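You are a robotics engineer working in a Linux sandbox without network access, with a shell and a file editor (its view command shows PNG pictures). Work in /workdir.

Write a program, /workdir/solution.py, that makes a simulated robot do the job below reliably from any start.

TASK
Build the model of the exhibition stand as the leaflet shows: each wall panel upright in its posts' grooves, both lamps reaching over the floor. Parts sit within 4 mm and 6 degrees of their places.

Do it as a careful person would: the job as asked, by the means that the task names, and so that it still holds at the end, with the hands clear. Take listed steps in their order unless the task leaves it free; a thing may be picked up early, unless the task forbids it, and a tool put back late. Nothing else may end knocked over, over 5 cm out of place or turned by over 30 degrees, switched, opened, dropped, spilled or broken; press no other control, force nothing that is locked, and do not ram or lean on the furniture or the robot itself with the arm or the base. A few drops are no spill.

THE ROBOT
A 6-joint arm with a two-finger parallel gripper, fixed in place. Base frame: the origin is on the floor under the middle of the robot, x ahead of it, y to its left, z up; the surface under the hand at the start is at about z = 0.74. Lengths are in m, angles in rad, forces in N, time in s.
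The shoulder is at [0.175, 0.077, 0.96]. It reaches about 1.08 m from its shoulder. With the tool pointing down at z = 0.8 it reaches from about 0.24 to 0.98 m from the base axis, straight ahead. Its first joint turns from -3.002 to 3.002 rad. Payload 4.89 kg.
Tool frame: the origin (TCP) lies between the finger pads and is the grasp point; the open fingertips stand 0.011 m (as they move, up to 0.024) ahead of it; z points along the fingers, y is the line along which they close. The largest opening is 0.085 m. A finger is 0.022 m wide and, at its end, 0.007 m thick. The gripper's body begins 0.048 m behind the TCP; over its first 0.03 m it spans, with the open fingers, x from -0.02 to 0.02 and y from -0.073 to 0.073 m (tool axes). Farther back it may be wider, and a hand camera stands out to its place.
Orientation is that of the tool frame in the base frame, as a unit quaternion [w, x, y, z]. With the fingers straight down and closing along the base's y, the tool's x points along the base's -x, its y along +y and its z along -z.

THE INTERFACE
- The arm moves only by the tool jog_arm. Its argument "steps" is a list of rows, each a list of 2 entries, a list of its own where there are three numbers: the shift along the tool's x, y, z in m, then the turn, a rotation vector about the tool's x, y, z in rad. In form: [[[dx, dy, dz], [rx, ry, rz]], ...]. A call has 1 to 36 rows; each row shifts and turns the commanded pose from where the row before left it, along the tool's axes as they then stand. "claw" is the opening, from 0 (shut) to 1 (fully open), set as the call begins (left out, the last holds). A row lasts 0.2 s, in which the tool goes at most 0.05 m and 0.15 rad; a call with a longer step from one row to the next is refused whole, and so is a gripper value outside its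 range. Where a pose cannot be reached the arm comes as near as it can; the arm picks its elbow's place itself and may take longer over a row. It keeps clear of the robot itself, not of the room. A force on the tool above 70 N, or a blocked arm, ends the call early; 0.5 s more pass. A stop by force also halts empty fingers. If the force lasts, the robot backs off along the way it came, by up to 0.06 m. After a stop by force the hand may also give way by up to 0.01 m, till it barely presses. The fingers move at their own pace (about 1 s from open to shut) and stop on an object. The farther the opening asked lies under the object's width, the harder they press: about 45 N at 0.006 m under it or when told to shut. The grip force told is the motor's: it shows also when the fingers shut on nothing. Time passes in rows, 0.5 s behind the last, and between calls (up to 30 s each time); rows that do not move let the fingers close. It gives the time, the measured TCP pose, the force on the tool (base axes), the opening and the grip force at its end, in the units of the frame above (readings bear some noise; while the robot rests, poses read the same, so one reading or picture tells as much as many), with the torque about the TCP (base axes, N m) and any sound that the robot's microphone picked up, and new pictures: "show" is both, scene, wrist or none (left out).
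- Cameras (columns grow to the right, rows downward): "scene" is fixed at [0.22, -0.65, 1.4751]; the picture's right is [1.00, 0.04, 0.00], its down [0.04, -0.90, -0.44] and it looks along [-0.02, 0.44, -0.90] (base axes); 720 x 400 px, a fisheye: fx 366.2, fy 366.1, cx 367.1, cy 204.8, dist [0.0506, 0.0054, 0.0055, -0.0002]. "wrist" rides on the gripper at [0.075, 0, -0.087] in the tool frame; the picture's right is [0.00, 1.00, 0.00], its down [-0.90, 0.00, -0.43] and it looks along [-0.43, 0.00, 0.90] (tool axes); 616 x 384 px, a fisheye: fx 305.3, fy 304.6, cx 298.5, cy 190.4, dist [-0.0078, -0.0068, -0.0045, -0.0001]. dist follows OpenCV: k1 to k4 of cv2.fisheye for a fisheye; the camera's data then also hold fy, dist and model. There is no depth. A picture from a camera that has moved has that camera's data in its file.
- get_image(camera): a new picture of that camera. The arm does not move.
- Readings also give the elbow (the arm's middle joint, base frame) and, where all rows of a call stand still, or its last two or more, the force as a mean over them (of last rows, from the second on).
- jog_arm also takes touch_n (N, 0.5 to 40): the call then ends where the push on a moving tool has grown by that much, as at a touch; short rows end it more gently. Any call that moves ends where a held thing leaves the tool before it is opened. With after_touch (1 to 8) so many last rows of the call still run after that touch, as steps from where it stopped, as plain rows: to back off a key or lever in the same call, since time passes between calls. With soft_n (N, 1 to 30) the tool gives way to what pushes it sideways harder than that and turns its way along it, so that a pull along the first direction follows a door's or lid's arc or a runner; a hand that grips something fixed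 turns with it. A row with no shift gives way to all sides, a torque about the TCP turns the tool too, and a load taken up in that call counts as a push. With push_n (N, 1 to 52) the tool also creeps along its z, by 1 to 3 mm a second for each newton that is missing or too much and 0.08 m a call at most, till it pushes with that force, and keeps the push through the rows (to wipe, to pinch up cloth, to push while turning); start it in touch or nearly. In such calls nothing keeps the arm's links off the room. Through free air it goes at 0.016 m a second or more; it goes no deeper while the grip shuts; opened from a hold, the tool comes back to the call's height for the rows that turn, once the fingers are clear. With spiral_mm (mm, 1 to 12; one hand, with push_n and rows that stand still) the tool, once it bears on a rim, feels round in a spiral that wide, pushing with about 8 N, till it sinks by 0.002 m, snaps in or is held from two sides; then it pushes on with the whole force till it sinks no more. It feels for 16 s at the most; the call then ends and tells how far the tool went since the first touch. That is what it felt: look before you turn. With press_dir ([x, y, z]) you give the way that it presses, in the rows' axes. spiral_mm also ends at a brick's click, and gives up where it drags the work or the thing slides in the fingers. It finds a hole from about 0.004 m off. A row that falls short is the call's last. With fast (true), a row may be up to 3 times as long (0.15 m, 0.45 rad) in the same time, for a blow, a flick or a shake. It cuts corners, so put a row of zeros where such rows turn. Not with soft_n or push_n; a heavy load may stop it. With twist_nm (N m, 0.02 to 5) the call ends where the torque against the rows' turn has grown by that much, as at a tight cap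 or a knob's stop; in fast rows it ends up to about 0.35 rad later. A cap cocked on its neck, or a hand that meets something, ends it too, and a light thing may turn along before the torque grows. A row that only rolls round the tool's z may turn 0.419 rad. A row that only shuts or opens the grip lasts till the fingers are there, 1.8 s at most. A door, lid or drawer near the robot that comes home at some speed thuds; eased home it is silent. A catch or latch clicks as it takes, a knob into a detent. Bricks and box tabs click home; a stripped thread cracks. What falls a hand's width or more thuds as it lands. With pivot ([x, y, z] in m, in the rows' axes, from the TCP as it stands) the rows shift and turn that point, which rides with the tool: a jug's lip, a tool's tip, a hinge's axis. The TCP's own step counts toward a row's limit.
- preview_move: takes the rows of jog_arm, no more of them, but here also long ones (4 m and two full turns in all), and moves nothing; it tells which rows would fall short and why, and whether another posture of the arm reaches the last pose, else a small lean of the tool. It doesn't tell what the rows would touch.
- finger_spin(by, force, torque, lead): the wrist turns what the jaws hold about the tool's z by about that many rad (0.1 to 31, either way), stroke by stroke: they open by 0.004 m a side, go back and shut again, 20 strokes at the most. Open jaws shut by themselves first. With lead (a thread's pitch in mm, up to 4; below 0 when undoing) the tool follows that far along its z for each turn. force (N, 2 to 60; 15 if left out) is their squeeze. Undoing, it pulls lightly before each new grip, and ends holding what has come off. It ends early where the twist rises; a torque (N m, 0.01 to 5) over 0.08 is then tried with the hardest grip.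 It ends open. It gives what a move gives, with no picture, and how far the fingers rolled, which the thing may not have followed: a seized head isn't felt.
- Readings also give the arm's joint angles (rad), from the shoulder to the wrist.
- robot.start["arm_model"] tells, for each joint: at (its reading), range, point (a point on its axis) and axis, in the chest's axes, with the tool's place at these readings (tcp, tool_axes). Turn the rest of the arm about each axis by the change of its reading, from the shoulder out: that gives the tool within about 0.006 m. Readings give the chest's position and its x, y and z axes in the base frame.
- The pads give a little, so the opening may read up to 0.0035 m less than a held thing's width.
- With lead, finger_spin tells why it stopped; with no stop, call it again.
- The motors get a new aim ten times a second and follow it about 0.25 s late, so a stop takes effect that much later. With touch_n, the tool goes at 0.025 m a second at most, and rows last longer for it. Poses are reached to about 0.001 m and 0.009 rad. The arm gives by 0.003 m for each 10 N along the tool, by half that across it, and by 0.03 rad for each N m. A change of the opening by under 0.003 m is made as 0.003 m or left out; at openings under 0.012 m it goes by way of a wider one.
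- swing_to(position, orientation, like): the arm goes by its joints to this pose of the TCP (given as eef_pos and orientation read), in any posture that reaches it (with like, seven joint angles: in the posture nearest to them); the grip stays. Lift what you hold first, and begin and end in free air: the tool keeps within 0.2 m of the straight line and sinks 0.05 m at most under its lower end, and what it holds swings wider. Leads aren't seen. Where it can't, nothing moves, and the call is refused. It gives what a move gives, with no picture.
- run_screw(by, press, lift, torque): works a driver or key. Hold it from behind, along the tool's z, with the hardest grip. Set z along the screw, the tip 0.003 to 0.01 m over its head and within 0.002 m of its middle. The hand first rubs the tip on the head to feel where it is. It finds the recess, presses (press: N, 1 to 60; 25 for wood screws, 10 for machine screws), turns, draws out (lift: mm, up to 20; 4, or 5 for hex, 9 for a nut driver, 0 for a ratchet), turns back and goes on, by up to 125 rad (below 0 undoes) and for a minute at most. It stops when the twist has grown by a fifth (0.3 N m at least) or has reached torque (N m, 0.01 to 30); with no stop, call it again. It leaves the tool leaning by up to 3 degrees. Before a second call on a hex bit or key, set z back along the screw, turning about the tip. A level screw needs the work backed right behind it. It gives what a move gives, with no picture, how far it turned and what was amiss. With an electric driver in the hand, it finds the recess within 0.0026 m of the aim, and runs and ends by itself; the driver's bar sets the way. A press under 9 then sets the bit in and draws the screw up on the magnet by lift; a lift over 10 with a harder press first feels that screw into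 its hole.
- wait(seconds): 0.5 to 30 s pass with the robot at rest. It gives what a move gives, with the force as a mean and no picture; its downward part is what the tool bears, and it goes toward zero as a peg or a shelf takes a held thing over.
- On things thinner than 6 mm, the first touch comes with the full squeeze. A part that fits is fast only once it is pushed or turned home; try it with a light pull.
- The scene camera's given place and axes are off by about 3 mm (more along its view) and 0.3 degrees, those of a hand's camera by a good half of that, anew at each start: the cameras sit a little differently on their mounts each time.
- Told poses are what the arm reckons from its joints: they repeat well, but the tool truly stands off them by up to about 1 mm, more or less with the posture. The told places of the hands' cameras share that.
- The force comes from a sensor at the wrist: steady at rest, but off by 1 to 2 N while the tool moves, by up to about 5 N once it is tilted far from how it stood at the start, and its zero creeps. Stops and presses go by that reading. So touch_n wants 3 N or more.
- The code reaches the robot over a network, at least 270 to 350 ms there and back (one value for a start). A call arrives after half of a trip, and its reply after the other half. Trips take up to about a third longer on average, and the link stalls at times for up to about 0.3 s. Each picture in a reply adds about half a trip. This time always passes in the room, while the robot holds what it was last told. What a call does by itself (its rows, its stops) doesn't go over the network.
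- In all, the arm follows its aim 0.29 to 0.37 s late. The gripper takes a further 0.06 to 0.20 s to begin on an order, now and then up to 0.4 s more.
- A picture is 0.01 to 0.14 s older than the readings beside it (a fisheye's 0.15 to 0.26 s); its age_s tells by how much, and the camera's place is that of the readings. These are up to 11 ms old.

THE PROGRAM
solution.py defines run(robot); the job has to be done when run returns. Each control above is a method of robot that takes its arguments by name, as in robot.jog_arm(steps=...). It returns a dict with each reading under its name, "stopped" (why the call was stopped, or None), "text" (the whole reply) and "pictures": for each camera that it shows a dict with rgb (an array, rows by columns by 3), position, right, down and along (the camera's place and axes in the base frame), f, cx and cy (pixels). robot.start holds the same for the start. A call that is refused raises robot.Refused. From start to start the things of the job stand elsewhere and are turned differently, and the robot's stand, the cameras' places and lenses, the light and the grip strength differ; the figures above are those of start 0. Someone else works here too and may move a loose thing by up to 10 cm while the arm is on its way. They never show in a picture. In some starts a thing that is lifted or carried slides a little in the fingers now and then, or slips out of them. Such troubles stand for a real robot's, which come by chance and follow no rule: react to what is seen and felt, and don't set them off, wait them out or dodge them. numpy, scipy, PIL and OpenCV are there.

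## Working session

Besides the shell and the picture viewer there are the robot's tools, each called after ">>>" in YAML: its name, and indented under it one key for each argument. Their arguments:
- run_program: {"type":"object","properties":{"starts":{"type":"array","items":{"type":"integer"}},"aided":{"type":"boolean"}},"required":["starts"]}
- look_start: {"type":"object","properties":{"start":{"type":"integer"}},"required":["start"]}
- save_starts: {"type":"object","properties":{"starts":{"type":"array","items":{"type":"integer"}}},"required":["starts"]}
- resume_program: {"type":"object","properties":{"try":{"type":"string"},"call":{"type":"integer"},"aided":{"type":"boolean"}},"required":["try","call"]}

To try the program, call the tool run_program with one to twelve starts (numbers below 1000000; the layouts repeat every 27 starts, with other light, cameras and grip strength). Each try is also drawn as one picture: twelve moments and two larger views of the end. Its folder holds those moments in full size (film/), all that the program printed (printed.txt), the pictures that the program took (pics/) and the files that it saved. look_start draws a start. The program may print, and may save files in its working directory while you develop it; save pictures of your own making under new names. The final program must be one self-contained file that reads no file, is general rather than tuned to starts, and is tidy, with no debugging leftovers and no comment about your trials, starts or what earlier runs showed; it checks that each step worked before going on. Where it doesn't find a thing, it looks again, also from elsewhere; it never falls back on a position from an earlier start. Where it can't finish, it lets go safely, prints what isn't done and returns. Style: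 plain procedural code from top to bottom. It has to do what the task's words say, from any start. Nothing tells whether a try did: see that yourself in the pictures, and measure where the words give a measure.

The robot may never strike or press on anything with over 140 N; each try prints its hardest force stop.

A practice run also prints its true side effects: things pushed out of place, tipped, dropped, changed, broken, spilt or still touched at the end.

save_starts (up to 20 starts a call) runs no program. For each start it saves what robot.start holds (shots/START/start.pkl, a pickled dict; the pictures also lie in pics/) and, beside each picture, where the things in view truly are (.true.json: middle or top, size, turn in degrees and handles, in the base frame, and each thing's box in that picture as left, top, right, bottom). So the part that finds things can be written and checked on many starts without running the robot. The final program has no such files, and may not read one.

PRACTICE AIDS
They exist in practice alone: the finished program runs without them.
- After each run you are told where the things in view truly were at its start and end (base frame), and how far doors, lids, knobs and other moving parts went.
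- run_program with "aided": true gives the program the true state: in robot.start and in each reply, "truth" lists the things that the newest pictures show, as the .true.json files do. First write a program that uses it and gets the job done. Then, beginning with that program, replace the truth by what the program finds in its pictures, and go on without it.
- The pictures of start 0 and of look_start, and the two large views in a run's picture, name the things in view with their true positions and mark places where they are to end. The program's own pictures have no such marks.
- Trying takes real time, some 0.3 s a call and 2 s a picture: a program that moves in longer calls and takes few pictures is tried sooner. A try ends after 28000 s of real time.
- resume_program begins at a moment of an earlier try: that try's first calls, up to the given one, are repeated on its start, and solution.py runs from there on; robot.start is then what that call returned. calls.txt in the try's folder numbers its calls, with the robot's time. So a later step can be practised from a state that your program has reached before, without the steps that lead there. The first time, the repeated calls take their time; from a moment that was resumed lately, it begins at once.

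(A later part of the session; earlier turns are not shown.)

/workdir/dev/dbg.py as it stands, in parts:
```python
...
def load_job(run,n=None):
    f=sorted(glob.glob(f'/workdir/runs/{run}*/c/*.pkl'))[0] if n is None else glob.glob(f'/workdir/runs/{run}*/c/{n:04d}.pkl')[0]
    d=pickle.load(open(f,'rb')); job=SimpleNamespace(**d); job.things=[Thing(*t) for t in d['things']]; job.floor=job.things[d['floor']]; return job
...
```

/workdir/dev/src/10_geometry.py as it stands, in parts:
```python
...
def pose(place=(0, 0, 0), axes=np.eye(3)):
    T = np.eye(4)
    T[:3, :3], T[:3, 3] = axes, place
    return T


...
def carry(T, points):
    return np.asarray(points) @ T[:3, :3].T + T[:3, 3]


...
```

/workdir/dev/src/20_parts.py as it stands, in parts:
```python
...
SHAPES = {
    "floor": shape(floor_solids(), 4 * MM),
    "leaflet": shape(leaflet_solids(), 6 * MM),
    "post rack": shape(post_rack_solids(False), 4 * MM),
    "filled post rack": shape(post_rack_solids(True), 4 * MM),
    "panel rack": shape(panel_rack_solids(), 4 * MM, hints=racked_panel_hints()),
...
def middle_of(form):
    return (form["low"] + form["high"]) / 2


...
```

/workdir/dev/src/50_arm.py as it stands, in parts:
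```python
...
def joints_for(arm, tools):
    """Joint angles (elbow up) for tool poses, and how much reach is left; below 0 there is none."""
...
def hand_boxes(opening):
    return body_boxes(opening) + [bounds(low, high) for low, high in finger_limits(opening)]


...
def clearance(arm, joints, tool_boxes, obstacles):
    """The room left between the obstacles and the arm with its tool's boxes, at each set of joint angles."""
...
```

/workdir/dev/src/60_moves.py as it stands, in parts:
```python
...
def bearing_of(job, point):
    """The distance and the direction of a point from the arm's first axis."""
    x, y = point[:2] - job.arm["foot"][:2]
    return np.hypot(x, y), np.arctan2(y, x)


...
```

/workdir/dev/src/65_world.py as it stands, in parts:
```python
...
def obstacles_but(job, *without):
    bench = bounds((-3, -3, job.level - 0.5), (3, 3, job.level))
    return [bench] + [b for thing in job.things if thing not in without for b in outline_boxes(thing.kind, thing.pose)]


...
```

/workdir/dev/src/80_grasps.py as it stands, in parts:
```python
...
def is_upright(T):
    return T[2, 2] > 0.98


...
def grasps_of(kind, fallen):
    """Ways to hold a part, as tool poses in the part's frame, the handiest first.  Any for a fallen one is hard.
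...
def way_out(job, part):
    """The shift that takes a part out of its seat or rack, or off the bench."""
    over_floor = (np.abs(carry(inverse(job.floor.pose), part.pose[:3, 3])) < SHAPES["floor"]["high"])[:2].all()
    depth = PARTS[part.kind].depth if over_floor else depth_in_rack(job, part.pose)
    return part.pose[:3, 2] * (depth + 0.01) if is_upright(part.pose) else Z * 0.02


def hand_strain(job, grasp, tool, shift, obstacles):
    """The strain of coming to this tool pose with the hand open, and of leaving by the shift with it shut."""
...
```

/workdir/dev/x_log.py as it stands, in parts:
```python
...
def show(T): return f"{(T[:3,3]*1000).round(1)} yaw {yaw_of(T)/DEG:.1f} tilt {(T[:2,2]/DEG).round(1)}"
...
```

```bash
cd /workdir/dev && cat > t120.py <<'E'
from wd import *
job=load_job(sys.argv[1],int(sys.argv[2])); kind=sys.argv[3]
part=[t for t in job.things if t.kind==kind and t.seat is None and not is_upright(t.pose)] or [t for t in job.things if t.kind==kind and t.seat is None]
part=part[0]
print(show(part.pose), part.pose[:3,2], carry(part.pose,middle_of(SHAPES[kind])), bearing_of(job,part.pose[:3,3]), is_upright(part.pose))
for t in job.things: print(t.kind, show(t.pose), t.seat is not None)
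G=grasps_of(kind,not is_upright(part.pose)); print(len(G))
ob=obstacles_but(job,part)
tools=np.array([part.pose@g.taking for g in G])
J,R=joints_for(job.arm,tools); print('reach ok',(R>0).sum(), 'down',((R>0)&(tools[:,2,2]<0.1)).sum())
ok=[]
for g,T,j,r in zip(G,tools,J,R):
    if r>0 and T[2,2]<0.1:
        c=clearance(job.arm,j[None],hand_boxes(g.opening),ob)[0]; cb=clearance(job.arm,j[None],hand_boxes(g.opening),ob[:1])[0]
        ok.append((c,cb,r,T[:3,2],T[:3,1],g.width,g.opening,hand_strain(job,g,T,way_out(job,part),ob),g.tool[:3,3]))
ok.sort(key=lambda a:-a[0])
for o in ok[:25]: print(*[np.round(x,4) for x in o])
E
OMP_NUM_THREADS=1 python3 t120.py 042_start420 230 table; OMP_NUM_THREADS=1 python3 t120.py 042_start414 322 "orange panel"
```

```text
[867.84 607.57 751.95] yaw 81.67 tilt [-43.73 -36.76] [-0.7633 -0.6415  0.0764] [0.8457 0.589  0.7542] (np.float64(1.0108114901431176), np.float64(0.6448407870839997)) False
floor [448.73 577.35 739.97] yaw -47.27 tilt [0. 0.] False
leaflet [611.29 726.39 741.99] yaw -40.53 tilt [0.   0.01] False
post rack [650.9  431.41 739.15] yaw -44.93 tilt [-0.08  0.05] False
post [467.79 248.24 739.51] yaw 13.77 tilt [-0.02  0.08] False
post [564.53 285.49 740.12] yaw 8.70 tilt [0.04 0.16] False
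post [721.17 152.69 740.43] yaw -88.85 tilt [0.02 0.16] False
post [720.79  -3.32 740.07] yaw -106.05 tilt [-0.15  0.28] False
post [396.46 334.05 739.81] yaw -66.48 tilt [-0.09 -0.02] False
post [756.23  68.86 740.16] yaw -8.37 tilt [ 0.08 -0.02] False
panel rack [197.99 791.2  740.59] yaw -45.04 tilt [ 0.02 -0.1 ] False
white panel [133.94 727.64 744.92] yaw -44.82 tilt [1.6  1.37] False
orange panel [176.43 769.85 744.72] yaw -45.31 tilt [1.54 1.44] False
teal panel [218.82 812.45 743.71] yaw -45.23 tilt [1.32 1.46] False
purple panel [261.63 856.07 743.35] yaw -45.16 tilt [-1.74 -1.89] False
beam [282.63 501.46 739.22] yaw -40.36 tilt [-0.03  0.06] False
counter [463.16 495.4  761.97] yaw 132.73 tilt [0. 0.] True
tower [532.11 538.66 761.97] yaw 42.73 tilt [0. 0.] True
table [867.84 607.57 751.95] yaw 81.67 tilt [-43.73 -36.76] False
plinth [413.37 667.21 761.97] yaw 42.73 tilt [0. 0.] True
lamp [652.68 242.18 739.78] yaw 167.30 tilt [-0.01  0.02] False
lamp [712.49 550.68 739.62] yaw 53.86 tilt [-0.09 -0.02] False
1760
reach ok 426 down 396
0.0007 0.0007 0.0031 [-0.1268  0.4489 -0.8845] [ 0.552  -0.709  -0.4389] 0.034 0.042 inf [ 0.0175 -0.0101  0.0594]
0.0007 0.0007 0.0031 [-0.1268  0.4489 -0.8845] [-0.552   0.709   0.4389] 0.034 0.042 inf [ 0.0175 -0.0101  0.0594]
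-0.0001 -0.0001 0.0031 [-0.1268  0.4489 -0.8845] [ 0.552  -0.709  -0.4389] 0.034 0.052 inf [ 0.0175 -0.0101  0.0594]
-0.0001 -0.0001 0.0031 [-0.1268  0.4489 -0.8845] [-0.552   0.709   0.4389] 0.034 0.052 inf [ 0.0175 -0.0101  0.0594]
-0.0017 -0.0017 0.0643 [ 0.0909  0.5744 -0.8135] [-0.552   0.709   0.4389] 0.034 0.042 inf [ 0.0157 -0.0091  0.0645]
-0.0019 0.0071 0.1128 [ 0.5293  0.3823 -0.7574] [ 0.6459 -0.7604  0.0675] 0.034 0.052 inf [ 0.0148 -0.      0.0688]
-0.0019 0.0071 0.1128 [ 0.5293  0.3823 -0.7574] [-0.6459  0.7604 -0.0675] 0.034 0.052 inf [0.0148 0.     0.0688]
-0.002 -0.002 0.0028 [-0.1268  0.4489 -0.8845] [-0.552   0.709   0.4389] 0.034 0.042 inf [ 0.015  -0.0087  0.0586]
-0.002 -0.002 0.0028 [-0.1268  0.4489 -0.8845] [ 0.552  -0.709  -0.4389] 0.034 0.042 inf [ 0.015  -0.0087  0.0586]
-0.0025 0.0062 0.1128 [ 0.5293  0.3823 -0.7574] [ 0.6459 -0.7604  0.0675] 0.034 0.042 inf [ 0.0148 -0.      0.0688]
-0.0025 0.0062 0.1128 [ 0.5293  0.3823 -0.7574] [-0.6459  0.7604 -0.0675] 0.034 0.042 inf [0.0148 0.     0.0688]
-0.0026 -0.0026 0.0643 [ 0.0909  0.5744 -0.8135] [-0.552   0.709   0.4389] 0.034 0.052 inf [ 0.0157 -0.0091  0.0645]
-0.0027 -0.0027 0.0028 [-0.1268  0.4489 -0.8845] [-0.552   0.709   0.4389] 0.034 0.052 inf [ 0.015  -0.0087  0.0586]
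-0.0027 -0.0027 0.0028 [-0.1268  0.4489 -0.8845] [ 0.552  -0.709  -0.4389] 0.034 0.052 inf [ 0.015  -0.0087  0.0586]
-0.0037 -0.0037 0.1059 [ 0.3023  0.6607 -0.687 ] [-0.552   0.709   0.4389] 0.034 0.042 inf [ 0.0128 -0.0074  0.0688]
-0.0041 -0.0041 0.0631 [ 0.0909  0.5744 -0.8135] [-0.552   0.709   0.4389] 0.034 0.042 inf [ 0.0135 -0.0078  0.063 ]
-0.0046 0.0048 0.1106 [ 0.5293  0.3823 -0.7574] [-0.6459  0.7604 -0.0675] 0.034 0.052 inf [0.0127 0.     0.0667]
-0.0046 0.0048 0.1106 [ 0.5293  0.3823 -0.7574] [ 0.6459 -0.7604  0.0675] 0.034 0.052 inf [ 0.0127 -0.      0.0667]
-0.0048 -0.0048 0.1059 [ 0.3023  0.6607 -0.687 ] [-0.552   0.709   0.4389] 0.034 0.052 inf [ 0.0128 -0.0074  0.0688]
-0.005 -0.005 0.0631 [ 0.0909  0.5744 -0.8135] [-0.552   0.709   0.4389] 0.034 0.052 inf [ 0.0135 -0.0078  0.063 ]
-0.0053 0.0039 0.1106 [ 0.5293  0.3823 -0.7574] [-0.6459  0.7604 -0.0675] 0.034 0.042 inf [0.0127 0.     0.0667]
-0.0053 0.0039 0.1106 [ 0.5293  0.3823 -0.7574] [ 0.6459 -0.7604  0.0675] 0.034 0.042 inf [ 0.0127 -0.      0.0667]
-0.0055 -0.0055 0.0024 [-0.1268  0.4489 -0.8845] [-0.552   0.709   0.4389] 0.034 0.042 inf [ 0.0117 -0.0067  0.0576]
-0.0055 -0.0055 0.0024 [-0.1268  0.4489 -0.8845] [ 0.552  -0.709  -0.4389] 0.034 0.042 inf [ 0.0117 -0.0067  0.0576]
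-0.0058 -0.0058 0.1038 [ 0.3023  0.6607 -0.687 ] [-0.552   0.709   0.4389] 0.034 0.042 inf [ 0.011  -0.0063  0.0667]
[337.8  657.78 768.67] yaw 8.25 tilt [ 0.29 -1.86] [ 0.0051 -0.0324  0.9995] [0.3381 0.6558 0.8286] (np.float64(0.7140360450265915), np.float64(1.1711951945989427)) True
floor [493.82 639.88 740.28] yaw 146.61 tilt [0.02 0.06] False
leaflet [584.34 826.72 741.96] yaw -47.93 tilt [ 0.05 -0.  ] False
post rack [686.02 466.46 739.52] yaw -44.99 tilt [-0.01  0.06] False
post [327.97 639.03 746.33] yaw 56.61 tilt [0.02 0.06] True
post [404.79 588.4  746.36] yaw 56.61 tilt [0.02 0.06] True
post [558.41 487.13 746.41] yaw -33.39 tilt [0.02 0.06] True
post [481.6  537.76 746.39] yaw -33.39 tilt [0.02 0.06] True
post [659.68 640.75 746.22] yaw -33.39 tilt [0.02 0.06] True
post [429.24 792.66 746.14] yaw -33.39 tilt [0.02 0.06] True
panel rack [233.07 826.59 740.65] yaw -44.95 tilt [0.04 0.02] False
white panel [443.2  563.1  768.37] yaw 146.61 tilt [0.02 0.06] True
orange panel [337.8  657.78 768.67] yaw 8.25 tilt [ 0.29 -1.86] False
teal panel [520.01 512.47 768.4 ] yaw 146.61 tilt [0.02 0.06] True
purple panel [297.28 891.24 743.11] yaw -45.19 tilt [-1.74 -1.74] False
beam [196.22 622.29 740.26] yaw -40.57 tilt [0.03 0.02] False
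counter [460.16 716.01 762.21] yaw -33.39 tilt [0.02 0.06] True
tower [403.6  657.47 762.29] yaw 56.61 tilt [0.02 0.06] True
table [550.67 644.36 762.25] yaw -3.39 tilt [0.02 0.06] True
plinth [549.71 561.15 762.34] yaw 146.61 tilt [0.02 0.06] True
lamp [767.22 292.01 740.06] yaw 133.38 tilt [-0.02 -0.  ] False
lamp [814.43 536.35 739.82] yaw 112.99 tilt [-0.03 -0.01] False
212
reach ok 212 down 212
0.0005 0.05 0.1579 [-0.261  -0.0058 -0.9653] [-0.1434  0.9891  0.0328] 0.003 0.011 inf [0.0155 0.     0.092 ]
0.0005 0.05 0.1579 [-0.261  -0.0058 -0.9653] [ 0.1434 -0.9891 -0.0328] 0.003 0.011 inf [ 0.0155 -0.      0.092 ]
0.0003 0.05 0.1715 [-0.1768  0.007  -0.9842] [-0.1434  0.9891  0.0328] 0.003 0.021 inf [0.0154 0.     0.092 ]
0.0003 0.05 0.1715 [-0.1768  0.007  -0.9842] [ 0.1434 -0.9891 -0.0328] 0.003 0.021 inf [ 0.0154 -0.      0.092 ]
0.0002 0.05 0.1579 [-0.261  -0.0058 -0.9653] [-0.1434  0.9891  0.0328] 0.003 0.021 inf [0.0155 0.     0.092 ]
0.0002 0.05 0.1579 [-0.261  -0.0058 -0.9653] [ 0.1434 -0.9891 -0.0328] 0.003 0.021 inf [ 0.0155 -0.      0.092 ]
-0.0003 0.05 0.1715 [-0.1768  0.007  -0.9842] [-0.1434  0.9891  0.0328] 0.003 0.011 inf [0.0154 0.     0.092 ]
-0.0003 0.05 0.1715 [-0.1768  0.007  -0.9842] [ 0.1434 -0.9891 -0.0328] 0.003 0.011 inf [ 0.0154 -0.      0.092 ]
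-0.0005 0.05 0.144 [-0.3432 -0.0186 -0.9391] [ 0.1434 -0.9891 -0.0328] 0.003 0.011 inf [ 0.0157 -0.      0.0919]
-0.0009 0.05 0.1848 [-0.0913  0.0198 -0.9956] [-0.1434  0.9891  0.0328] 0.003 0.021 inf [0.0152 0.     0.0921]
-0.0009 0.05 0.1848 [-0.0913  0.0198 -0.9956] [ 0.1434 -0.9891 -0.0328] 0.003 0.021 inf [ 0.0152 -0.      0.0921]
-0.0013 0.05 0.144 [-0.3432 -0.0186 -0.9391] [ 0.1434 -0.9891 -0.0328] 0.003 0.021 inf [ 0.0157 -0.      0.0919]
-0.0017 0.05 0.1383 [-0.3754 -0.0237 -0.9265] [-0.1434  0.9891  0.0328] 0.003 0.011 inf [0.0158 0.     0.0919]
-0.0017 0.05 0.1848 [-0.0913  0.0198 -0.9956] [ 0.1434 -0.9891 -0.0328] 0.003 0.011 inf [ 0.0152 -0.      0.0921]
-0.0017 0.05 0.1848 [-0.0913  0.0198 -0.9956] [-0.1434  0.9891  0.0328] 0.003 0.011 inf [0.0152 0.     0.0921]
-0.0019 0.05 0.1977 [-0.0051  0.0324 -0.9995] [ 0.1434 -0.9891 -0.0328] 0.003 0.021 inf [ 0.015  -0.      0.0921]
-0.0019 0.05 0.1977 [-0.0051  0.0324 -0.9995] [-0.1434  0.9891  0.0328] 0.003 0.021 inf [0.015  0.     0.0921]
-0.0023 0.05 0.1383 [-0.3754 -0.0237 -0.9265] [-0.1434  0.9891  0.0328] 0.003 0.021 inf [0.0158 0.     0.0919]
-0.003 0.05 0.1977 [-0.0051  0.0324 -0.9995] [-0.1434  0.9891  0.0328] 0.003 0.011 inf [0.015  0.     0.0921]
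-0.003 0.05 0.1977 [-0.0051  0.0324 -0.9995] [ 0.1434 -0.9891 -0.0328] 0.003 0.011 inf [ 0.015  -0.      0.0921]
-0.0039 0.05 0.1298 [-0.4228 -0.0312 -0.9057] [ 0.1434 -0.9891 -0.0328] 0.003 0.011 inf [ 0.0159 -0.      0.0919]
-0.0041 0.05 0.2101 [ 0.0812  0.0448 -0.9957] [ 0.1434 -0.9891 -0.0328] 0.003 0.021 inf [0.0148 0.     0.0921]
-0.0041 0.05 0.2101 [ 0.0812  0.0448 -0.9957] [-0.1434  0.9891  0.0328] 0.003 0.021 inf [0.0148 0.     0.0921]
-0.0042 0.05 0.1154 [-0.4992 -0.0437 -0.8654] [ 0.1434 -0.9891 -0.0328] 0.003 0.011 inf [ 0.016  -0.      0.0918]
-0.0042 0.05 0.1154 [-0.4992 -0.0437 -0.8654] [-0.1434  0.9891  0.0328] 0.003 0.011 inf [0.016  0.     0.0918]
```

```bash
cd /workdir/runs && for r in $(ls | cut -d_ -f1 | sort -u); do n=$(ls -d ${r}_* | wc -l); s=""; for d in ${r}_*; do if [ -f $d/printed.txt ]; then k=$(grep -c "slipped" $d/printed.txt); [ $k -gt 0 ] && s="$s ${d#*start}:$(grep slipped $d/printed.txt | sed 's/.*the \(.*\) slipped.*/\1/' | tr '\n ' ',_')$(grep -q 'is built' $d/printed.txt && echo OK || echo FAIL)"; fi; done; echo "$r n=$n $s"; done 2>/dev/null | tail -28; cat /workdir/dev/src/60_moves.py
```

```text
010 n=1 
011 n=4 
012 n=8 
013 n=2 
014 n=1 
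015 n=1 
016 n=1 
017 n=2 
018 n=1 
019 n=3 
020 n=9 
021 n=1 
022 n=12 
023 n=3  245:tower,tower,FAIL
024 n=1 
025 n=6 
026 n=10 
027 n=12  301:post,FAIL 317:counter,teal_panel,OK
033 n=1 
034 n=10  343:counter,FAIL 348:white_panel,FAIL
035 n=4 
036 n=12  401:post,OK 402:post,beam,FAIL 404:plinth,OK
037 n=1 
038 n=4 
039 n=1 
040 n=1 
041 n=1 
042 n=12  412:beam,OK 414:post,orange_panel,FAIL 415:counter,OK 420:plinth,table,post,FAIL 421:post,post,post,beam,beam,OK


# ---------------------------------------------------------------- moving

class Trouble(Exception):
    """A step that did not work out."""


def take_reply(job, reply):
    job.reply = reply
    w, x, y, z = reply["orientation"]
    job.tool = pose(reply["eef_pos"], Rotation.from_quat([x, y, z, w]).as_matrix())
    job.width = reply["grip_width"]


def has_hold(job):
    return job.width > job.grasp.width / 2


def jog(job, poses, **options):
    """Runs through the poses, one row each, and keeps track of where the arm is aimed."""
    for first in range(0, len(poses), 36):
        stations = [job.aim] + list(poses[first:first + 36])
        steps = [inverse(A) @ B for A, B in zip(stations, stations[1:])]
        rows = [[step[:3, 3].round(7).tolist(), turn_vector(step).round(7).tolist()] for step in steps]
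        now = {key: value for key, value in options.items() if key != "show" or first + 36 >= len(poses)}
        take_reply(job, job.robot.jog_arm(steps=rows, **now))
        job.aim = stations[-1]
        distance, angle = apart(job.tool, job.aim)
        arrived = not job.reply["stopped"] and distance < (8 + 0.3 * options.get("touch_n", 0)) * MM and angle < 0.06
        if not arrived:
            fine = [between(A, B, share) for A, B in zip(stations, stations[1:]) for share in np.linspace(0, 1, 26)]
            job.aim = min(fine, key=lambda T: np.dot(apart(T, job.tool), (1, 0.05)))
        if job.held and not has_hold(job):
            raise Trouble(f"the {job.held.kind} slipped out of the fingers")
        if not arrived:
            return False
    return True


def settle_aim(job):
    """In free air the arm stands within a millimetre and half a degree of its aim."""
    shift = job.tool[:3, 3] - job.aim[:3, 3]
    twist = turn_vector(job.tool @ inverse(job.aim))
    job.aim = pose(job.aim[:3, 3] + shift - np.clip(shift, -0.9 * MM, 0.9 * MM),
                   turn(twist - np.clip(twist, -0.007, 0.007))[:3, :3] @ job.aim[:3, :3])


def line(A, B, step=0.04):
    distance, angle = apart(A, B)
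    count = int(max(distance / step, angle / (3.3 * step))) + 1
    return [between(A, B, (k + 1) / count) for k in range(count)]


def arc(arm, A, B, step=0.04):
    """Poses from A to B, evenly in the joints."""
    ends = joints_for(arm, [A, B])[0]
    count = 1
    while True:
        poses = arm_frames(arm, np.linspace(*ends, count + 1))[3]
        sizes = np.array([apart(P, Q) for P, Q in zip(poses, poses[1:])]) / (step, 3.3 * step)
        if sizes.max() <= 1.1:
            return list(poses[1:-1]) + [B]
        count = int(count * sizes.max()) + 1


def glide(job, poses, **options):
    """A move through free air, which has to arrive."""
    arrived = jog(job, poses, **options)
    settle_aim(job)
    if not arrived:
        raise Trouble("the arm did not arrive: " + (job.reply["stopped"] or "it fell short"))


def snap(job, poses=(), **options):
    """Takes a picture with the wrist camera, after a move if one is given."""
    last = poses[-1] if len(poses) else job.aim
    glide(job, list(poses) + [last] * 4, show="wrist", **options)
    picture = job.reply["pictures"]["wrist"]
    return {"rgb": picture["rgb"], "tool": job.tool, "eye": job.tool @ job.mount, "opening": job.width,
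            "focal": np.array([picture["f"], picture["fy"]]), "centre": np.array([picture["cx"], picture["cy"]]),
            "lens": np.r_[picture["dist"][::-1], 1.0], "gain": job.gain}


def polar(job, radius, bearing, z):
    return np.r_[job.arm["foot"][:2] + radius * np.array([np.cos(bearing), np.sin(bearing)]), z]


def bearing_of(job, point):
    """The distance and the direction of a point from the arm's first axis."""
    x, y = point[:2] - job.arm["foot"][:2]
    return np.hypot(x, y), np.arctan2(y, x)


def begin(robot):
    job = SimpleNamespace(robot=robot, arm=arm_sizes(robot.start), gain=np.ones(3), level=0.74, things=[],
                          held=None, floor=None, bench=None, floor_drawn=False, bad_grasps=[],
                          chance=np.random.default_rng(0))
    take_reply(job, robot.start)
    job.tool[:3, :3] = Rotation.from_matrix(np.transpose(robot.start["arm_model"]["tool_axes"])).as_matrix()
    job.aim = job.tool
    job.mount = inverse(job.tool) @ camera_pose(robot.start["pictures"]["wrist"])
    return job
```

```bash
cd /workdir/dev && cat t106.py x_drop.py x_res.py; cat src/75_survey.py
```

```text
"""why no plan: t106.py run call kind"""
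from wd import *
job=load_job(sys.argv[1],int(sys.argv[2])); kind=sys.argv[3]
part=[t for t in job.things if t.kind==kind and not is_upright(t.pose)][0]
print(show(part.pose),part.pose[2,:3].round(2),'r',bearing_of(job,part.pose[:3,3]))
obs=obstacles_but(job,part); shift=way_out(job,part)
ok=[g for g in grasps_of(kind,True) if hand_strain(job,g,part.pose@g.taking,shift,obs)<np.inf]
print(len(ok),'of',len(grasps_of(kind,True)))
seen=set()
for g in ok:
    T=part.pose@g.taking; key=(g.width,tuple(g.tool[:3,:3].round(2).ravel()))
    if key not in seen: seen.add(key); print(f'w{g.width*1e3:.0f} pen {g.penalty:.1f} strain {hand_strain(job,g,T,shift,obs):.1f} toolz in part {g.tool[:3,2].round(2)} x {g.tool[:3,0].round(2)} at {(g.tool[:3,3]*1e3).round()} world z {T[:3,2].round(2)}')


# ======== dev harness: the program lets parts fall by itself, to practise picking them up again
DEV.odds = {'post': 0.55, 'panel': 0.45, 'lamp': 0.7, 'beam': 0.6, 'table': 0.5, 'tower': 0.5, 'plinth': 0.5, 'counter': 0.6}
DEV.dropped, DEV.skip, DEV.ghosts, DEV.current, DEV.dice = [], [], [], None, None
_put_in = put_in
def put_in(job, place):
    kind, depth = job.held.kind, PARTS[job.held.kind].depth
    if DEV.dice is None: DEV.dice = np.random.default_rng(int(job.floor.pose[0, 3] * 1e6) % 100000)
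    if job.held not in DEV.dropped and DEV.current is None:
        DEV.dropped.append(job.held)
        if DEV.dice.random() < DEV.odds[kind.split()[-1]]:
            sight = sighting_pose(job, job.floor.pose @ place, depth)
            above = lifts(job, sight, laden_boxes(job.width, job.held.kind, job.hold), obstacles_but(job, job.held))
            rows = way_to(job, above[min(1, len(above) - 1)])
            k = int(DEV.dice.uniform(0.15, 0.95) * len(rows)) + 1
            glide(job, rows[:k])
            DEV.current = (job.held, kind, len(open_tasks(job)), DEV.calls)
            P('DROP', kind, k, len(rows), show(job.tool @ job.hold))
            jog(job, (rows + [rows[-1]] * 3)[k:k + 2], claw=claw_for(job.width + 0.008))
            jog(job, [job.aim], claw=0)
            raise Trouble('still held?')
    return _put_in(job, place)
_spare, _open_tasks = spare, open_tasks
def spare(job, kind): return [t for t in _spare(job, kind) if t not in DEV.ghosts]
def open_tasks(job): return [(k, p) for k, p in _open_tasks(job) if not any(p is q for q in DEV.skip)]
def build(job):
    outcomes = []
    while open_tasks(job) or any(thing.doubtful for thing in job.things):
        before = len(open_tasks(job))
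        try:
            do_next(job); outcomes.append(None)
        except (Trouble, job.robot.Refused) as trouble:
            outcomes.append(str(trouble))
        if len(open_tasks(job)) < before: outcomes = []
        if DEV.current and DEV.current[0].seat is not None and not DEV.current[0].doubtful:
            P('RECOVERED', DEV.current[1], 'dropped at', DEV.current[3], 'calls', DEV.calls - DEV.current[3]); DEV.current = None
        if outcomes and (len(outcomes) > 12 or (outcomes[-1] and outcomes.count(outcomes[-1]) > 1 + ('no way' not in outcomes[-1]))) and not job.held:
            P('GIVEN UP', DEV.current and DEV.current[1:], outcomes)
            if not open_tasks(job): return
            kind, place = open_tasks(job)[0]
            DEV.skip.append(place)
            ghost = DEV.current[0] if DEV.current else (spare(job, kind) + [None])[0]
            DEV.ghosts.append(ghost)
            for t in job.things: t.doubtful = False
            DEV.current, outcomes = None, []
wrap('find_again', lambda r, b, job, thing: P('  FOUND', thing.kind, show(thing.pose), 'truth', [(t['centre'], t['yaw'], t['tilt']) for t in job.reply.get('truth') or [] if thing.kind.split()[0] in t['name'] and (t['tilt'] or thing.kind != 'post')], 'mid', carry(thing.pose, middle_of(SHAPES[thing.kind])).round(3).tolist()))
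CASES={'/workdir/runs/038_start354/c/0145.pkl':'tower','/workdir/runs/038_start357/c/0135.pkl':'plinth','/workdir/runs/038_start357/c/0794.pkl':'beam'}
_run2=run
def run(robot):
    DEV.resume=min(CASES,key=lambda f:np.linalg.norm(pickle.load(open(f,'rb'))['tool'][:3,3]-robot.start['eef_pos']))
    kind=CASES[DEV.resume]; ot=open_tasks; sp=spare
    globals()['open_tasks']=lambda job:[t for t in ot(job) if t[0]==kind or kind!='beam']
    DEV.stop=lambda job: kind not in [k for k,_ in ot(job)] and not any(t.doubtful for t in job.things) or DEV.calls>int(DEV.resume[-8:-4])+220
    _r=restore
    def r2(robot,f):
        job=_r(robot,f)
        for t in job.things:
            if t.kind==kind: t.doubtful=True
        return job
    globals()['restore']=r2
    _run2(robot)


# ---------------------------------------------------------------- looking round

PANELS = [kind for kind in PARTS if kind.endswith("panel")]
SURE, FAINT = 0.55, 0.33
LOOSE = ["beam", "counter", "tower", "table", "plinth", "lamp", "lamp"]


def look_from(job, goals, count=99):
    """Pictures from the first of these poses to which there is a way."""
    views = []
    for goal in goals:
        if len(views) < count:
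            try:
                views.append(snap(job, way_to(job, goal, FULL_OPENING), **({} if job.held else {"claw": 1})))
            except Trouble:
                continue
    return views


def look_at(job, point, distance, count):
    """Pictures of a point from several sides."""
    goals = []
    for side, tilt in ((0, 0.1), (1.2, 0.1), (-1.2, 0.1), (0, 0.55), (0.6, 0.55), (-0.6, 0.55), (0, -0.3), (0, 0.9)):
        T = upright_tool((0, 0, 0), bearing_of(job, point)[1] + side, tilt)
        T = moved(T, point - carry(T @ job.mount, Z * distance))
        if room(job, [T], hand_boxes(FULL_OPENING), obstacles_but(job))[0] > 20 * MM:
            goals.append(T)
    return look_from(job, goals, count)


def look_over_bench(job, turned=0.0):
    """Two rows of pictures across the bench, on both sides of the floor."""
    radius, bearing = bearing_of(job, job.floor.pose[:3, 3])
    far = np.clip(radius + 0.07, 0.62, 0.79)
    stations = [(radius - 0.17, bearing + side / radius, 1.15) for side in (-0.33, 0, 0.33)]
    stations += [(far, bearing + side / far, 1.09) for side in (0.44, 0.22, 0, -0.22, -0.44)]
    return look_from(job, [upright_tool(polar(job, r, b, z), b + turned) for r, b, z in stations])


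def best_in(job, views, kind, centre, radius, without=(), rest=np.eye(4)):
    """The rating and the pose of the best match for a kind of thing on the bench round a centre."""
    if not views:
        return 0, None
    quarters = {"lamp": (0, 1, 2, 3), "floor": (0, 2), "leaflet": (0, 2), "panel rack": (0, 1), "counter": (0, 1)}
    return search(views, SHAPES[kind], rest, np.r_[centre[:2], job.level], radius, scenery(job, *without),
                  quarters.get(kind, (0,)) if rest[2, 2] > 0.9 else (0, 1, 2, 3))


def best_anyhow(job, views, kind, centre, radius, without):
    """Like best_in, but a part may also lie on its side, on the floor, or at any slant."""
    best = best_in(job, views, kind, centre, radius, without)
    if best[0] > GOOD or kind not in PARTS or not views:
        return best
    form, others = MARKED[kind], scenery(job, *without)
    poses = tumbled_poses(job, views, form, centre, radius, without) + ([best[1]] if best[0] else [])
    best = best_of(rate_fallen(views, form, T, others) for T in poses)
    pivot = middle_of(shape(form["solids"][:1])) if kind == "lamp" else middle_of(form)
    changes = [turned_about(pivot, vector) for vector in Rotation.create_group("O").as_rotvec()]
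    best = best_of(rate_fallen(views, form, best[1] @ change, others) for change in changes)
    for shift in itertools.product((4 * MM, -4 * MM, 8 * MM, -8 * MM), (X, Y, Z)):
        best = best_of([best, rate_fallen(views, form, best[1] @ pose(np.multiply(*shift)), others)])
    return best


def find_floor(job):
    """Looks ahead and to both sides till the floor shows."""
    bearing = bearing_of(job, job.tool[:3, 3])[1]
    glide(job, line(job.aim, moved(job.aim, Z * max(1.15 - job.aim[2, 3], 0))), claw=1)
    for side, radius in itertools.product((0, 0.7, -0.7, 1.4, -1.4, 2.1, -2.1), (0.5, 0.62)):
        for view in look_from(job, [upright_tool(polar(job, radius, bearing + side, 1.2), bearing + side, 0.1)]):
            view["gain"] = bench_gain(view["rgb"])
            rating, T = best_in(job, [view], "floor", carry(view["eye"], Z * 0.55), 0.6)
            if rating > 0.35:
                job.floor = Thing("floor", T)
                job.things.append(job.floor)
                return
    raise Trouble("the floor is not to be seen")


def calibration_views(job):
    """Close pictures of the floor with the hand turned and tilted in several ways."""
    middle = job.floor.pose[:3, 3] * (1, 1, 0) + Z * (job.level + 0.23)
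    goals = []
    for side, tilt, back in ((0, 0, 0.05), (0, 0.45, 0.12), (1.57, 0, 0.04), (1.57, -0.5, -0.12),
                             (-1.57, 0, 0.04), (-1.57, -0.5, -0.12), (2.7, 0, 0.04)):
        heading = bearing_of(job, middle)[1] + side
        goals.append(upright_tool(middle - back * turn(Z * heading)[:3, 0], heading, tilt))
    return look_from(job, goals)


def confirm(job, thing, views, *without):
    """Fits a thing where it is believed to be; gives the share of its edges that agree, and its pose.
    A panel leans to either side in its rack, so it is fitted from several leans."""
    form, others, T = SHAPES[thing.kind], scenery(job, thing, *without), thing.pose
    if thing.kind in PANELS and rack_round(job, T):
        slot = flat_pose(*carry(T, Z * 0.012), yaw_of(T))
        found = [fit(views, form, slot @ turn(X * lean * DEG) @ pose(-Z * 0.012), (2, 1, 1, 1, 0.3, 1), others, slot,
                     (6, 3, 1.5)) for lean in range(-4, 5)]
        T, agreement, _ = max(found, key=lambda f: f[1] * np.sqrt(colour_match(views, form, f[0], others) + 0.02))
    else:
        lean = 0.1 if thing.seat is None and thing.kind in LOOSE and T[2, 2] > 0.999 else 0.7
        T, agreement, _ = fit(views, form, T, (3, 3, 1, lean, lean, 6), others, None, (10, 6, 3, 1.5))
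    return agreement, T


def note_posts(job, views, rack):
    """Notes the posts' rack with the posts in its holes; gives how well they show."""
    posts = [Thing("post", rack @ seat(x, y, 4)) for x, y in SLOTS["post rack"]]
    job.things += [Thing("post rack", rack), *posts]
    return np.mean([confirm(job, post, views)[0] for post in posts])


def note_panels(job, views, rack):
    """Notes the panels' rack with the panels in the slots where their colours show; gives how well they show."""
    panels = [Thing("white panel", rack @ seat(x, y, 4)) for x, y in SLOTS["panel rack"]]
    job.things += [Thing("panel rack", rack), *panels]
    match = {(panel, kind): colour_match(views, SHAPES[kind], panel.pose, scenery(job, panel))
             for panel in panels for kind in PANELS}
    order = max(itertools.permutations(PANELS), key=lambda kinds: sum(match[pair] for pair in zip(panels, kinds)))
    for panel, kind in zip(panels, order):
        panel.kind, panel.home = kind, panel.pose
    agreements = []
    for panel in panels:
        agreement, panel.pose = confirm(job, panel, views)
        agreements.append(agreement)
    return np.mean(agreements)


def note_rack(job, views, kind):
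    """Notes a rack with all that stands in it; gives how well that shows.
    Its holes repeat, so it is also tried one hole further to each side."""
    form, fill, shifts = {"post rack": ("filled post rack", note_posts, (50 * X, 50 * Y)),
                          "panel rack": ("panel rack", note_panels, (60 * Y,))}[kind]
    rating, found = best_in(job, views, form, job.floor.pose[:3, 3], 0.65)
    if not rating:
        return 0
    racks = [found] + [judge(views, SHAPES[form], found @ pose(way * shift * MM), UPRIGHT, scenery(job))[1]
                       for shift in shifts for way in (1, -1)]
    known, rated = job.things, []
    for rack in racks:
        job.things = list(known)
        rated.append((fill(job, views, rack), job.things))
    shown, job.things = best_of(rated)
    return shown


def note(job, views, kind, least):
    """Adds a thing of this kind to what is known, if the views show one well enough."""
    known = list(job.things)
    if kind.endswith("rack"):
        shown = note_rack(job, views, kind) > least + 0.2
    else:
        rating, T = best_in(job, views, kind, job.floor.pose[:3, 3], 0.65)
        job.things.append(Thing(kind, T))
        shown = rating > least + 0.12 * (kind == "leaflet")
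    if not shown:
        job.things = known


def map_bench(job, views):
    """Notes where the bench is: where the views show a colour as warm as round the floor, or a thing stands."""
    grid = square_grid(job.floor.pose[:3, 3], 4 * MM, 160)
    total, count = 0, 1e-6
    for view in views:
        pixels, distance = project(view, grid), np.linalg.norm(grid - view["eye"][:3, 3], axis=-1)
        shown = sample(depth_map(view, scenery(job)), pixels / 2, cv2.INTER_NEAREST) > distance
        total, count = total + shown[..., None] * sample(view["rgb"], pixels) * job.gain, count + shown
    light, red, blue = np.moveaxis(tones(total / count[..., None]), -1, 0)
    near = (np.linalg.norm(grid - job.floor.pose[:3, 3], axis=-1) < 0.22) & (count > 0.5)
    bench = (red - blue > np.median((red - blue)[near]) - 0.07) & (light > np.median(light[near]) - 0.3)
    for thing in job.things:
        footprint = (carry(thing.pose, SHAPES[thing.kind]["corners"]) - grid[0, 0])[:, :2] / (4 * MM)
        bench = cv2.fillConvexPoly(np.uint8(bench), cv2.convexHull(np.int32(footprint.round())), 1)
    bench = cv2.erode(np.uint8(binary_fill_holes(cv2.medianBlur(bench, 7))), np.ones((7, 7)), borderValue=0)
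    job.bench = SimpleNamespace(mask=bench, corner=grid[0, 0], spots=grid[::3, ::3][bench[::3, ::3] > 0])


def on_bench(job, kind, poses):
    """For each pose, whether such a thing would stand wholly on the bench."""
    corners = np.array([carry(T, SHAPES[kind]["corners"]) for T in poses])
    return sample(job.bench.mask, (corners - job.bench.corner)[..., :2] / (4 * MM), cv2.INTER_NEAREST).all(1)


def missing(job):
    kinds = ["leaflet", "post rack", "panel rack"] + LOOSE
    for thing in job.things:
        if thing.kind in kinds:
            kinds.remove(thing.kind)
    return kinds


def note_missing(job, views):
    """Searches the views for all that has not been found yet, then further views taken with the hand turned."""
    for turned, least in ((0, 0.33), (1.2, 0.29), (-1.2, 0.24)):
        more = look_over_bench(job, turned) if turned and missing(job) else []
        for kind in missing(job):
            note(job, views + more, kind, least)


def survey(job):
    """Finds the floor, sets the camera's mount right on it, and notes all else on the bench."""
    find_floor(job)
    views = look_over_bench(job)
    if not views:
        raise Trouble("the arm does not get over the bench")
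    job.gain = slate_gain(views, job.floor.pose)
    for view in views:
        view["gain"] = job.gain
    rating, T = best_in(job, views, "floor", job.floor.pose[:3, 3], 0.15, [job.floor])
    if rating > 0.25:
        set_floor(job, T)
    floor, correction = calibrate(views + calibration_views(job), job.floor.pose)
    job.mount, job.level = job.mount @ correction, floor[2, 3]
    set_floor(job, floor)
    note_missing(job, views)
    map_bench(job, views)


def sits_at(part, T):
    """Whether a pose that was seen bears out the part's seat."""
    corners = SHAPES[part.kind]["corners"]
    raised = (carry(T, corners) - carry(part.pose, corners))[:, 2]
    return np.abs(raised).max() < 4 * MM and np.linalg.norm((T - part.pose)[:2, 3]) < 3.5 * MM


def right_way_round(job, thing, T, views):
    """A post is the same at both ends, so the handier one counts as its top.  The beam's sockets tell its underside."""
    form = MARKED[thing.kind]
    both = T, T @ turned_about(middle_of(form), X * np.pi)
    if thing.kind == "post":
        return max(both, key=lambda U: 2 * U[2, 2] + bearing_of(job, U[:3, 3])[0])
    if thing.kind == "beam" and views:
        return max(both, key=lambda U: np.prod(fit(views, form, U, [0.3] * 6, scenery(job, thing))[1:]))
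    return T


def best_near(job, views, kind, centre, without):
    """Like best_anyhow; where that gives little, the centre's close surroundings are searched more densely."""
    best = best_anyhow(job, views, kind, centre, 0.2, without)
    return best if best[0] > GOOD else best_of([best, best_anyhow(job, views, kind, centre, 0.08, without)])


def find_again(job, thing):
    """Looks for a thing from several sides: at its place and near it, then where views of the whole bench suggest."""
    thing.doubtful = True
    gone = [thing] + [part for part in job.things if thing is job.floor and part.seat is not None]
    middle = middle_of(SHAPES[thing.kind])
    views = look_at(job, carry(thing.pose, middle), 0.35, 3)
    agreement, T = confirm(job, thing, views, *gone) if views else (0, None)
    if agreement < SURE:
        rating, found = best_near(job, views, thing.kind, carry(thing.pose, middle), gone)
        if max(rating, agreement) < FAINT:
            views = look_over_bench(job, job.chance.uniform(-1, 1))
            rating, found = best_anyhow(job, views, thing.kind, job.floor.pose[:3, 3], 0.65, gone)
            if rating:
                views = look_at(job, carry(found, middle), 0.35, 3)
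                rating, found = best_near(job, views, thing.kind, carry(found, middle), gone)
        if max(rating, agreement) < FAINT:
            raise Trouble(f"the {thing.kind} is not to be seen")
        if rating > max(0.85 * agreement, FAINT):
            T = found
    T = right_way_round(job, thing, T, views)
    if thing.seat is not None and not sits_at(thing, T):
        thing.seat = None
    thing.pose, thing.doubtful = T, False
    set_floor(job, job.floor.pose)
```

```bash
cd /workdir/runs && for d in 042_start412 042_start414 042_start415 042_start420 042_start421 036_start401 036_start402 036_start404 034_start343 034_start348 027_start317 027_start301; do echo "== $d"; grep -B2 -A7 "TROUBLE.*slipped" $d/log.txt | grep "STOPPED\|slipped\|confirm\|best\|took\|hold" | sed 's/the held thing left the tool; the commanded pose is now the measured one//' | cut -c1-130 | head -22; done
```

```text
== 042_start412
[352]   took 10.0 [ 0.49  0.   -0.75] [0.   0.02 0.  ]
[353]    STOPPED stopped in row 5:  [0.3, 0.5, -1.4] 0.0
[353]   TROUBLE in do_next the beam slipped out of the fingers
[356]   confirm beam 3 0.85 [-9.65  0.3  -0.22] [ 0.    0.05 -0.27]
[358]   confirm beam 1 0.96 [-0.06 -0.1   0.24] [-0.    0.06 -0.07]
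[362]   took 10.0 [ 0.29 -0.    0.17] [0.   0.04 0.  ]
== 042_start414
[175]   took 16.0 [1.21 0.   0.92] [ 0.   -0.05  0.  ]
[176]    STOPPED stopped in row 30:  [-0.3, -0.8, 0.1] 0.0
[176]   TROUBLE in do_next the post slipped out of the fingers
[179]   confirm post 3 0.12 [-3.79  3.47  0.75] [ 0.69  1.18 -9.06]
[179]   best post 0.19 [539.1 771.8 742.4] yaw 48.5 tilt [0. 0.]
[181]   confirm post 1 0.59 [-0.48 -0.86 -0.68] [ 0.42  0.33 -0.26]
[301]    STOPPED stopped in row 28:  [-0.8, -0.3, -0.5] 0.0
[301]   TROUBLE in do_next the orange panel slipped out of the fingers
[304]   confirm orange panel 3 0.41 [ 0.63 -4.75 -1.15] [-1.62  0.41  0.32]
[304]   best orange panel 0.27 [341.6 672.1 743.1] yaw 5.2 tilt [0. 0.]
[306]   confirm white panel 1 0.94 [-0.28  0.71  0.34] [ 0.4  -0.1  -0.56]
== 042_start415
[58]    STOPPED stopped in row 9:  [-0.1, -0.5, 0.4] 0.0
[58]   TROUBLE in do_next the counter slipped out of the fingers
[61]   confirm counter 3 0.83 [-1.23 -1.77  0.21] [-0.02  0.04 -0.98]
[64]   confirm counter 1 0.84 [ 0.29  0.3  -0.55] [-0.01  0.06 -0.1 ]
[68]   took 27.7 [-1.67  0.    0.26] [0.   0.06 0.  ]
== 042_start420
[25]    STOPPED stopped in row 10:  [0.5, -0.5, 0.4] 0.0
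[25]   TROUBLE in do_next the plinth slipped out of the fingers
[28]   confirm plinth 3 0.18 [-4.95 -1.66 -1.44] [ 0.   -0.01 22.25]
[28]   best plinth 0.18 [696.6 544.5 741.4] yaw -16.3 tilt [ 0. -0.]
[31]   confirm plinth 1 0.72 [-0.03  0.49 -0.07] [0.84 0.21 0.07]
[84]    STOPPED stopped in row 7:  [2.2, -1.3, -0.7] 0.0
[84]   TROUBLE in do_next the table slipped out of the fingers
[86]   confirm table 2 0.09 [0.83 3.21 0.58] [-0.    0.    0.35]
[86]   best table 0.13 [728.5 442.4 742. ] yaw 5.1 tilt [-0.1  0. ]
[86]   best table 0.12 [870.8 609.4 740. ] yaw 19.3 tilt [-0.  0.]
[210]    STOPPED stopped in row 4:  [-0.2, -0.2, -1.0] 0.0
[210]   TROUBLE in do_next the post slipped out of the fingers
[213]   confirm post 3 0.7 [ 1.91  0.14 -1.5 ] [ 0.18 -0.04  4.19]
[215]   confirm post 1 0.73 [-0.58  0.37  0.46] [ 0.26  0.04 -0.05]
[219]   took 16.1 [0.   0.09 0.38] [-0.04  0.    0.  ]
== 042_start421
[119]    STOPPED stopped in row 10:  [-0.8, 0.4, -0.5] 0.0
[119]   TROUBLE in do_next the post slipped out of the fingers
[122]   confirm post 3 0.35 [ 0.02 -3.79 -2.46] [-0.86 -0.31  5.28]
[122]   best post 0.48 [ 267.8 -497.2  739.5] yaw 10.8 tilt [0. 0.]
[124]   confirm post 1 0.68 [-0.   -0.32  0.04] [ 0.06 -0.19 -0.64]
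[162]   confirm post 1 0.71 [-0.13  0.83  0.21] [0.43 0.1  0.27]
[166]    STOPPED stopped in row 5:  [0.0, 0.4, -0.2] 0.0
[166]   TROUBLE in do_next the post slipped out of the fingers
[169]   confirm post 3 0.66 [-0.49  0.45  0.61] [-0.08  0.21 -1.56]
[171]   confirm post 1 0.73 [ 0.37 -1.27  0.47] [-0.24 -0.02  1.92]
[175]   took 16.0 [-0.08  0.    0.84] [-0.   -0.04  0.  ]
[176]    STOPPED stopped in row 17:  [-0.2, 0.0, -0.7] 0.0
[176]   TROUBLE in do_next the post slipped out of the fingers
[179]   confirm post 3 0.07 [-0.8   1.33 -0.5 ] [ 0.01  0.62 -8.08]
[179]   best post 0.21 [ 835.4 -539.4  738.9] yaw -38.7 tilt [-0.  0.]
[181]   confirm post 1 0.63 [ 0.58  0.08 -0.3 ] [-0.1   0.09  0.03]
[369]   took 10.0 [-0.17  0.   -0.  ] [ 0.   -0.26  0.  ]
[370]    STOPPED stopped in row 6:  [-0.3, 0.8, -1.3] 0.0
[370]   TROUBLE in do_next the beam slipped out of the fingers
[373]   confirm beam 3 0.75 [ 1.44 -1.59 -0.5 ] [-0.01  0.06  1.94]
[375]   confirm beam 1 0.87 [ 0.72  0.09 -0.42] [ 0.    0.02 -0.06]
[379]   took 10.0 [-0.08  0.   -0.17] [-0.   -0.15  0.  ]
== 036_start401
[200]    STOPPED stopped in row 10:  [0.2, -0.3, -0.2] 0.0
[200]   TROUBLE in do_next the post slipped out of the fingers
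[203]   confirm post 3 0.15 [ 1.41 -1.87 -2.42] [-0.32 -0.11  2.66]
[203]   best post 0.13 [638.1 641.2 737.9] yaw -54.6 tilt [-0. -0.]
[205]   confirm post 1 0.48 [ 0.02 -0.68 -2.13] [-0.61 -0.04 -0.13]
== 036_start402
[186]   took 16.0 [ 0.58  0.   -0.3 ] [ 0.   -0.17  0.  ]
[187]    STOPPED stopped in row 4:  [-0.1, 0.1, -1.1] 0.0
[187]   TROUBLE in do_next the post slipped out of the fingers
[190]   confirm post 3 0.71 [-0.22 -1.34  0.61] [-0.16  0.08  0.34]
[192]   confirm post 1 0.72 [ 1.26 -0.61  0.04] [-0.19 -0.55 -1.54]
[196]   took 16.0 [0.   0.08 0.21] [-0.03  0.    0.  ]
[319]   took 9.9 [-0.01  0.    0.31] [0.   0.05 0.  ]
[320]    STOPPED stopped in row 6:  [-0.1, 0.6, -0.4] 0.0
[320]   TROUBLE in do_next the beam slipped out of the fingers
[323]   confirm beam 3 0.34 [-7.04  7.36 -0.12] [ 0.   -0.01  0.84]
[323]   best beam 0.25 [201.5 542.6 739.9] yaw -38.2 tilt [ 0.1 -0. ]
== 036_start404
[26]    STOPPED stopped in row 27:  [0.7, 0.0, 0.0] 0.0
[26]   TROUBLE in do_next the plinth slipped out of the fingers
[29]   confirm plinth 3 0.2 [ 1.33  2.8  -2.7 ] [ -0.17   0.3  -12.36]
[29]   best plinth 0.14 [205.3 561.  741.5] yaw 47.9 tilt [-0.  0.]
[31]   confirm plinth 1 0.66 [ 0.05 -0.34 -0.57] [-0.73  0.23 -0.16]
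== 034_start343
[83]    STOPPED stopped in row 25:  [0.6, 0.7, -0.2] 0.0
[83]   TROUBLE in do_next the counter slipped out of the fingers
[86]   confirm counter 3 0.15 [-0.25 -2.22  0.32] [0.08 0.67 5.47]
[86]   best counter 0.1 [765.6 605.7 739.7] yaw 64.6 tilt [0. 0.]
[86]   best counter 0.36 [757.1 665.5 747.5] yaw -129.1 tilt [ 44.4 -36.2]
[86]   best counter 0.14 [790.8 651.  775.8] yaw 4.5 tilt [-35.9 -44.6]
[86]   best counter 0.1 [754.  603.9 797.9] yaw -42.4 tilt [13.4 20.4]
== 034_start348
[225]    STOPPED stopped in row 16:  [-0.5, 0.0, 0.6] 0.0
[225]   TROUBLE in do_next the white panel slipped out of the fingers
[228]   confirm white panel 3 0.13 [ 0.31  0.37 -1.05] [ 3.79 -0.02  1.33]
[228]   best white panel 0.19 [433.5 945.1 737.5] yaw 142.2 tilt [-0.  0.]
[228]   best white panel 0.11 [537.4 663.3 745. ] yaw 0.3 tilt [ 0.  57.1]
[228]   best white panel 0.42 [477.7 884.3 785.2] yaw -78.9 tilt [-34.8  45.2]
[228]   best white panel 0.15 [357.7 915.5 766.1] yaw -137.7 tilt [-2.8  0.4]
== 027_start317
[26]    STOPPED stopped in row 27:  [0.3, -0.5, 0.0] 0.0
[26]   TROUBLE in do_next the counter slipped out of the fingers
[31]   confirm counter 3 0.12 [ 3.44 -0.1  -0.56] [-0.    0.01  0.01]
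[31]   best counter 0.1 [527.4 877.9 739. ] yaw -133.9 tilt [-0. -0.]
[31]   best counter 0.27 [581.  859.8 753.9] yaw 125.5 tilt [-46.2 -33.7]
[31]   best counter 0.15 [570.2 878.6 764.1] yaw 28.3 tilt [-40.6 -39. ]
[31]   best counter 0.08 [307.6 453.8 790.8] yaw -42.9 tilt [-2.3 -6.8]
[280]   took 2.9 [-0.53  0.    0.58] [-0.   -0.09  0.  ]
[281]    STOPPED stopped in row 5:  [0.3, -0.4, -0.6] 0.0
[281]   TROUBLE in do_next the teal panel slipped out of the fingers
[286]   confirm teal panel 3 0.77 [-0.54  0.3  -0.05] [-1.46 -0.   -0.36]
[288]   confirm teal panel 1 0.95 [-0.5  -0.2   0.06] [-0.16  0.09  0.35]
[292]   took 2.9 [-0.59  0.    0.85] [0.   0.13 0.  ]
== 027_start301
[125]    STOPPED stopped in row 13:  [0.2, -0.6, 0.0] 0.0
[125]   TROUBLE in do_next the post slipped out of the fingers
[130]   confirm post 3 0.1 [-1.74  0.97  1.54] [-0.26  0.24 -2.26]
[130]   best post 0.17 [741.6 738.1 739.1] yaw -40.1 tilt [0. 0.]
[130]   best post 0.58 [805.2 653.8 743.9] yaw -135.8 tilt [ 39.3 -41.6]
[130]   best post 0.21 [743.8 745.6 778.9] yaw 55.7 tilt [ 1.2 -6.1]
```

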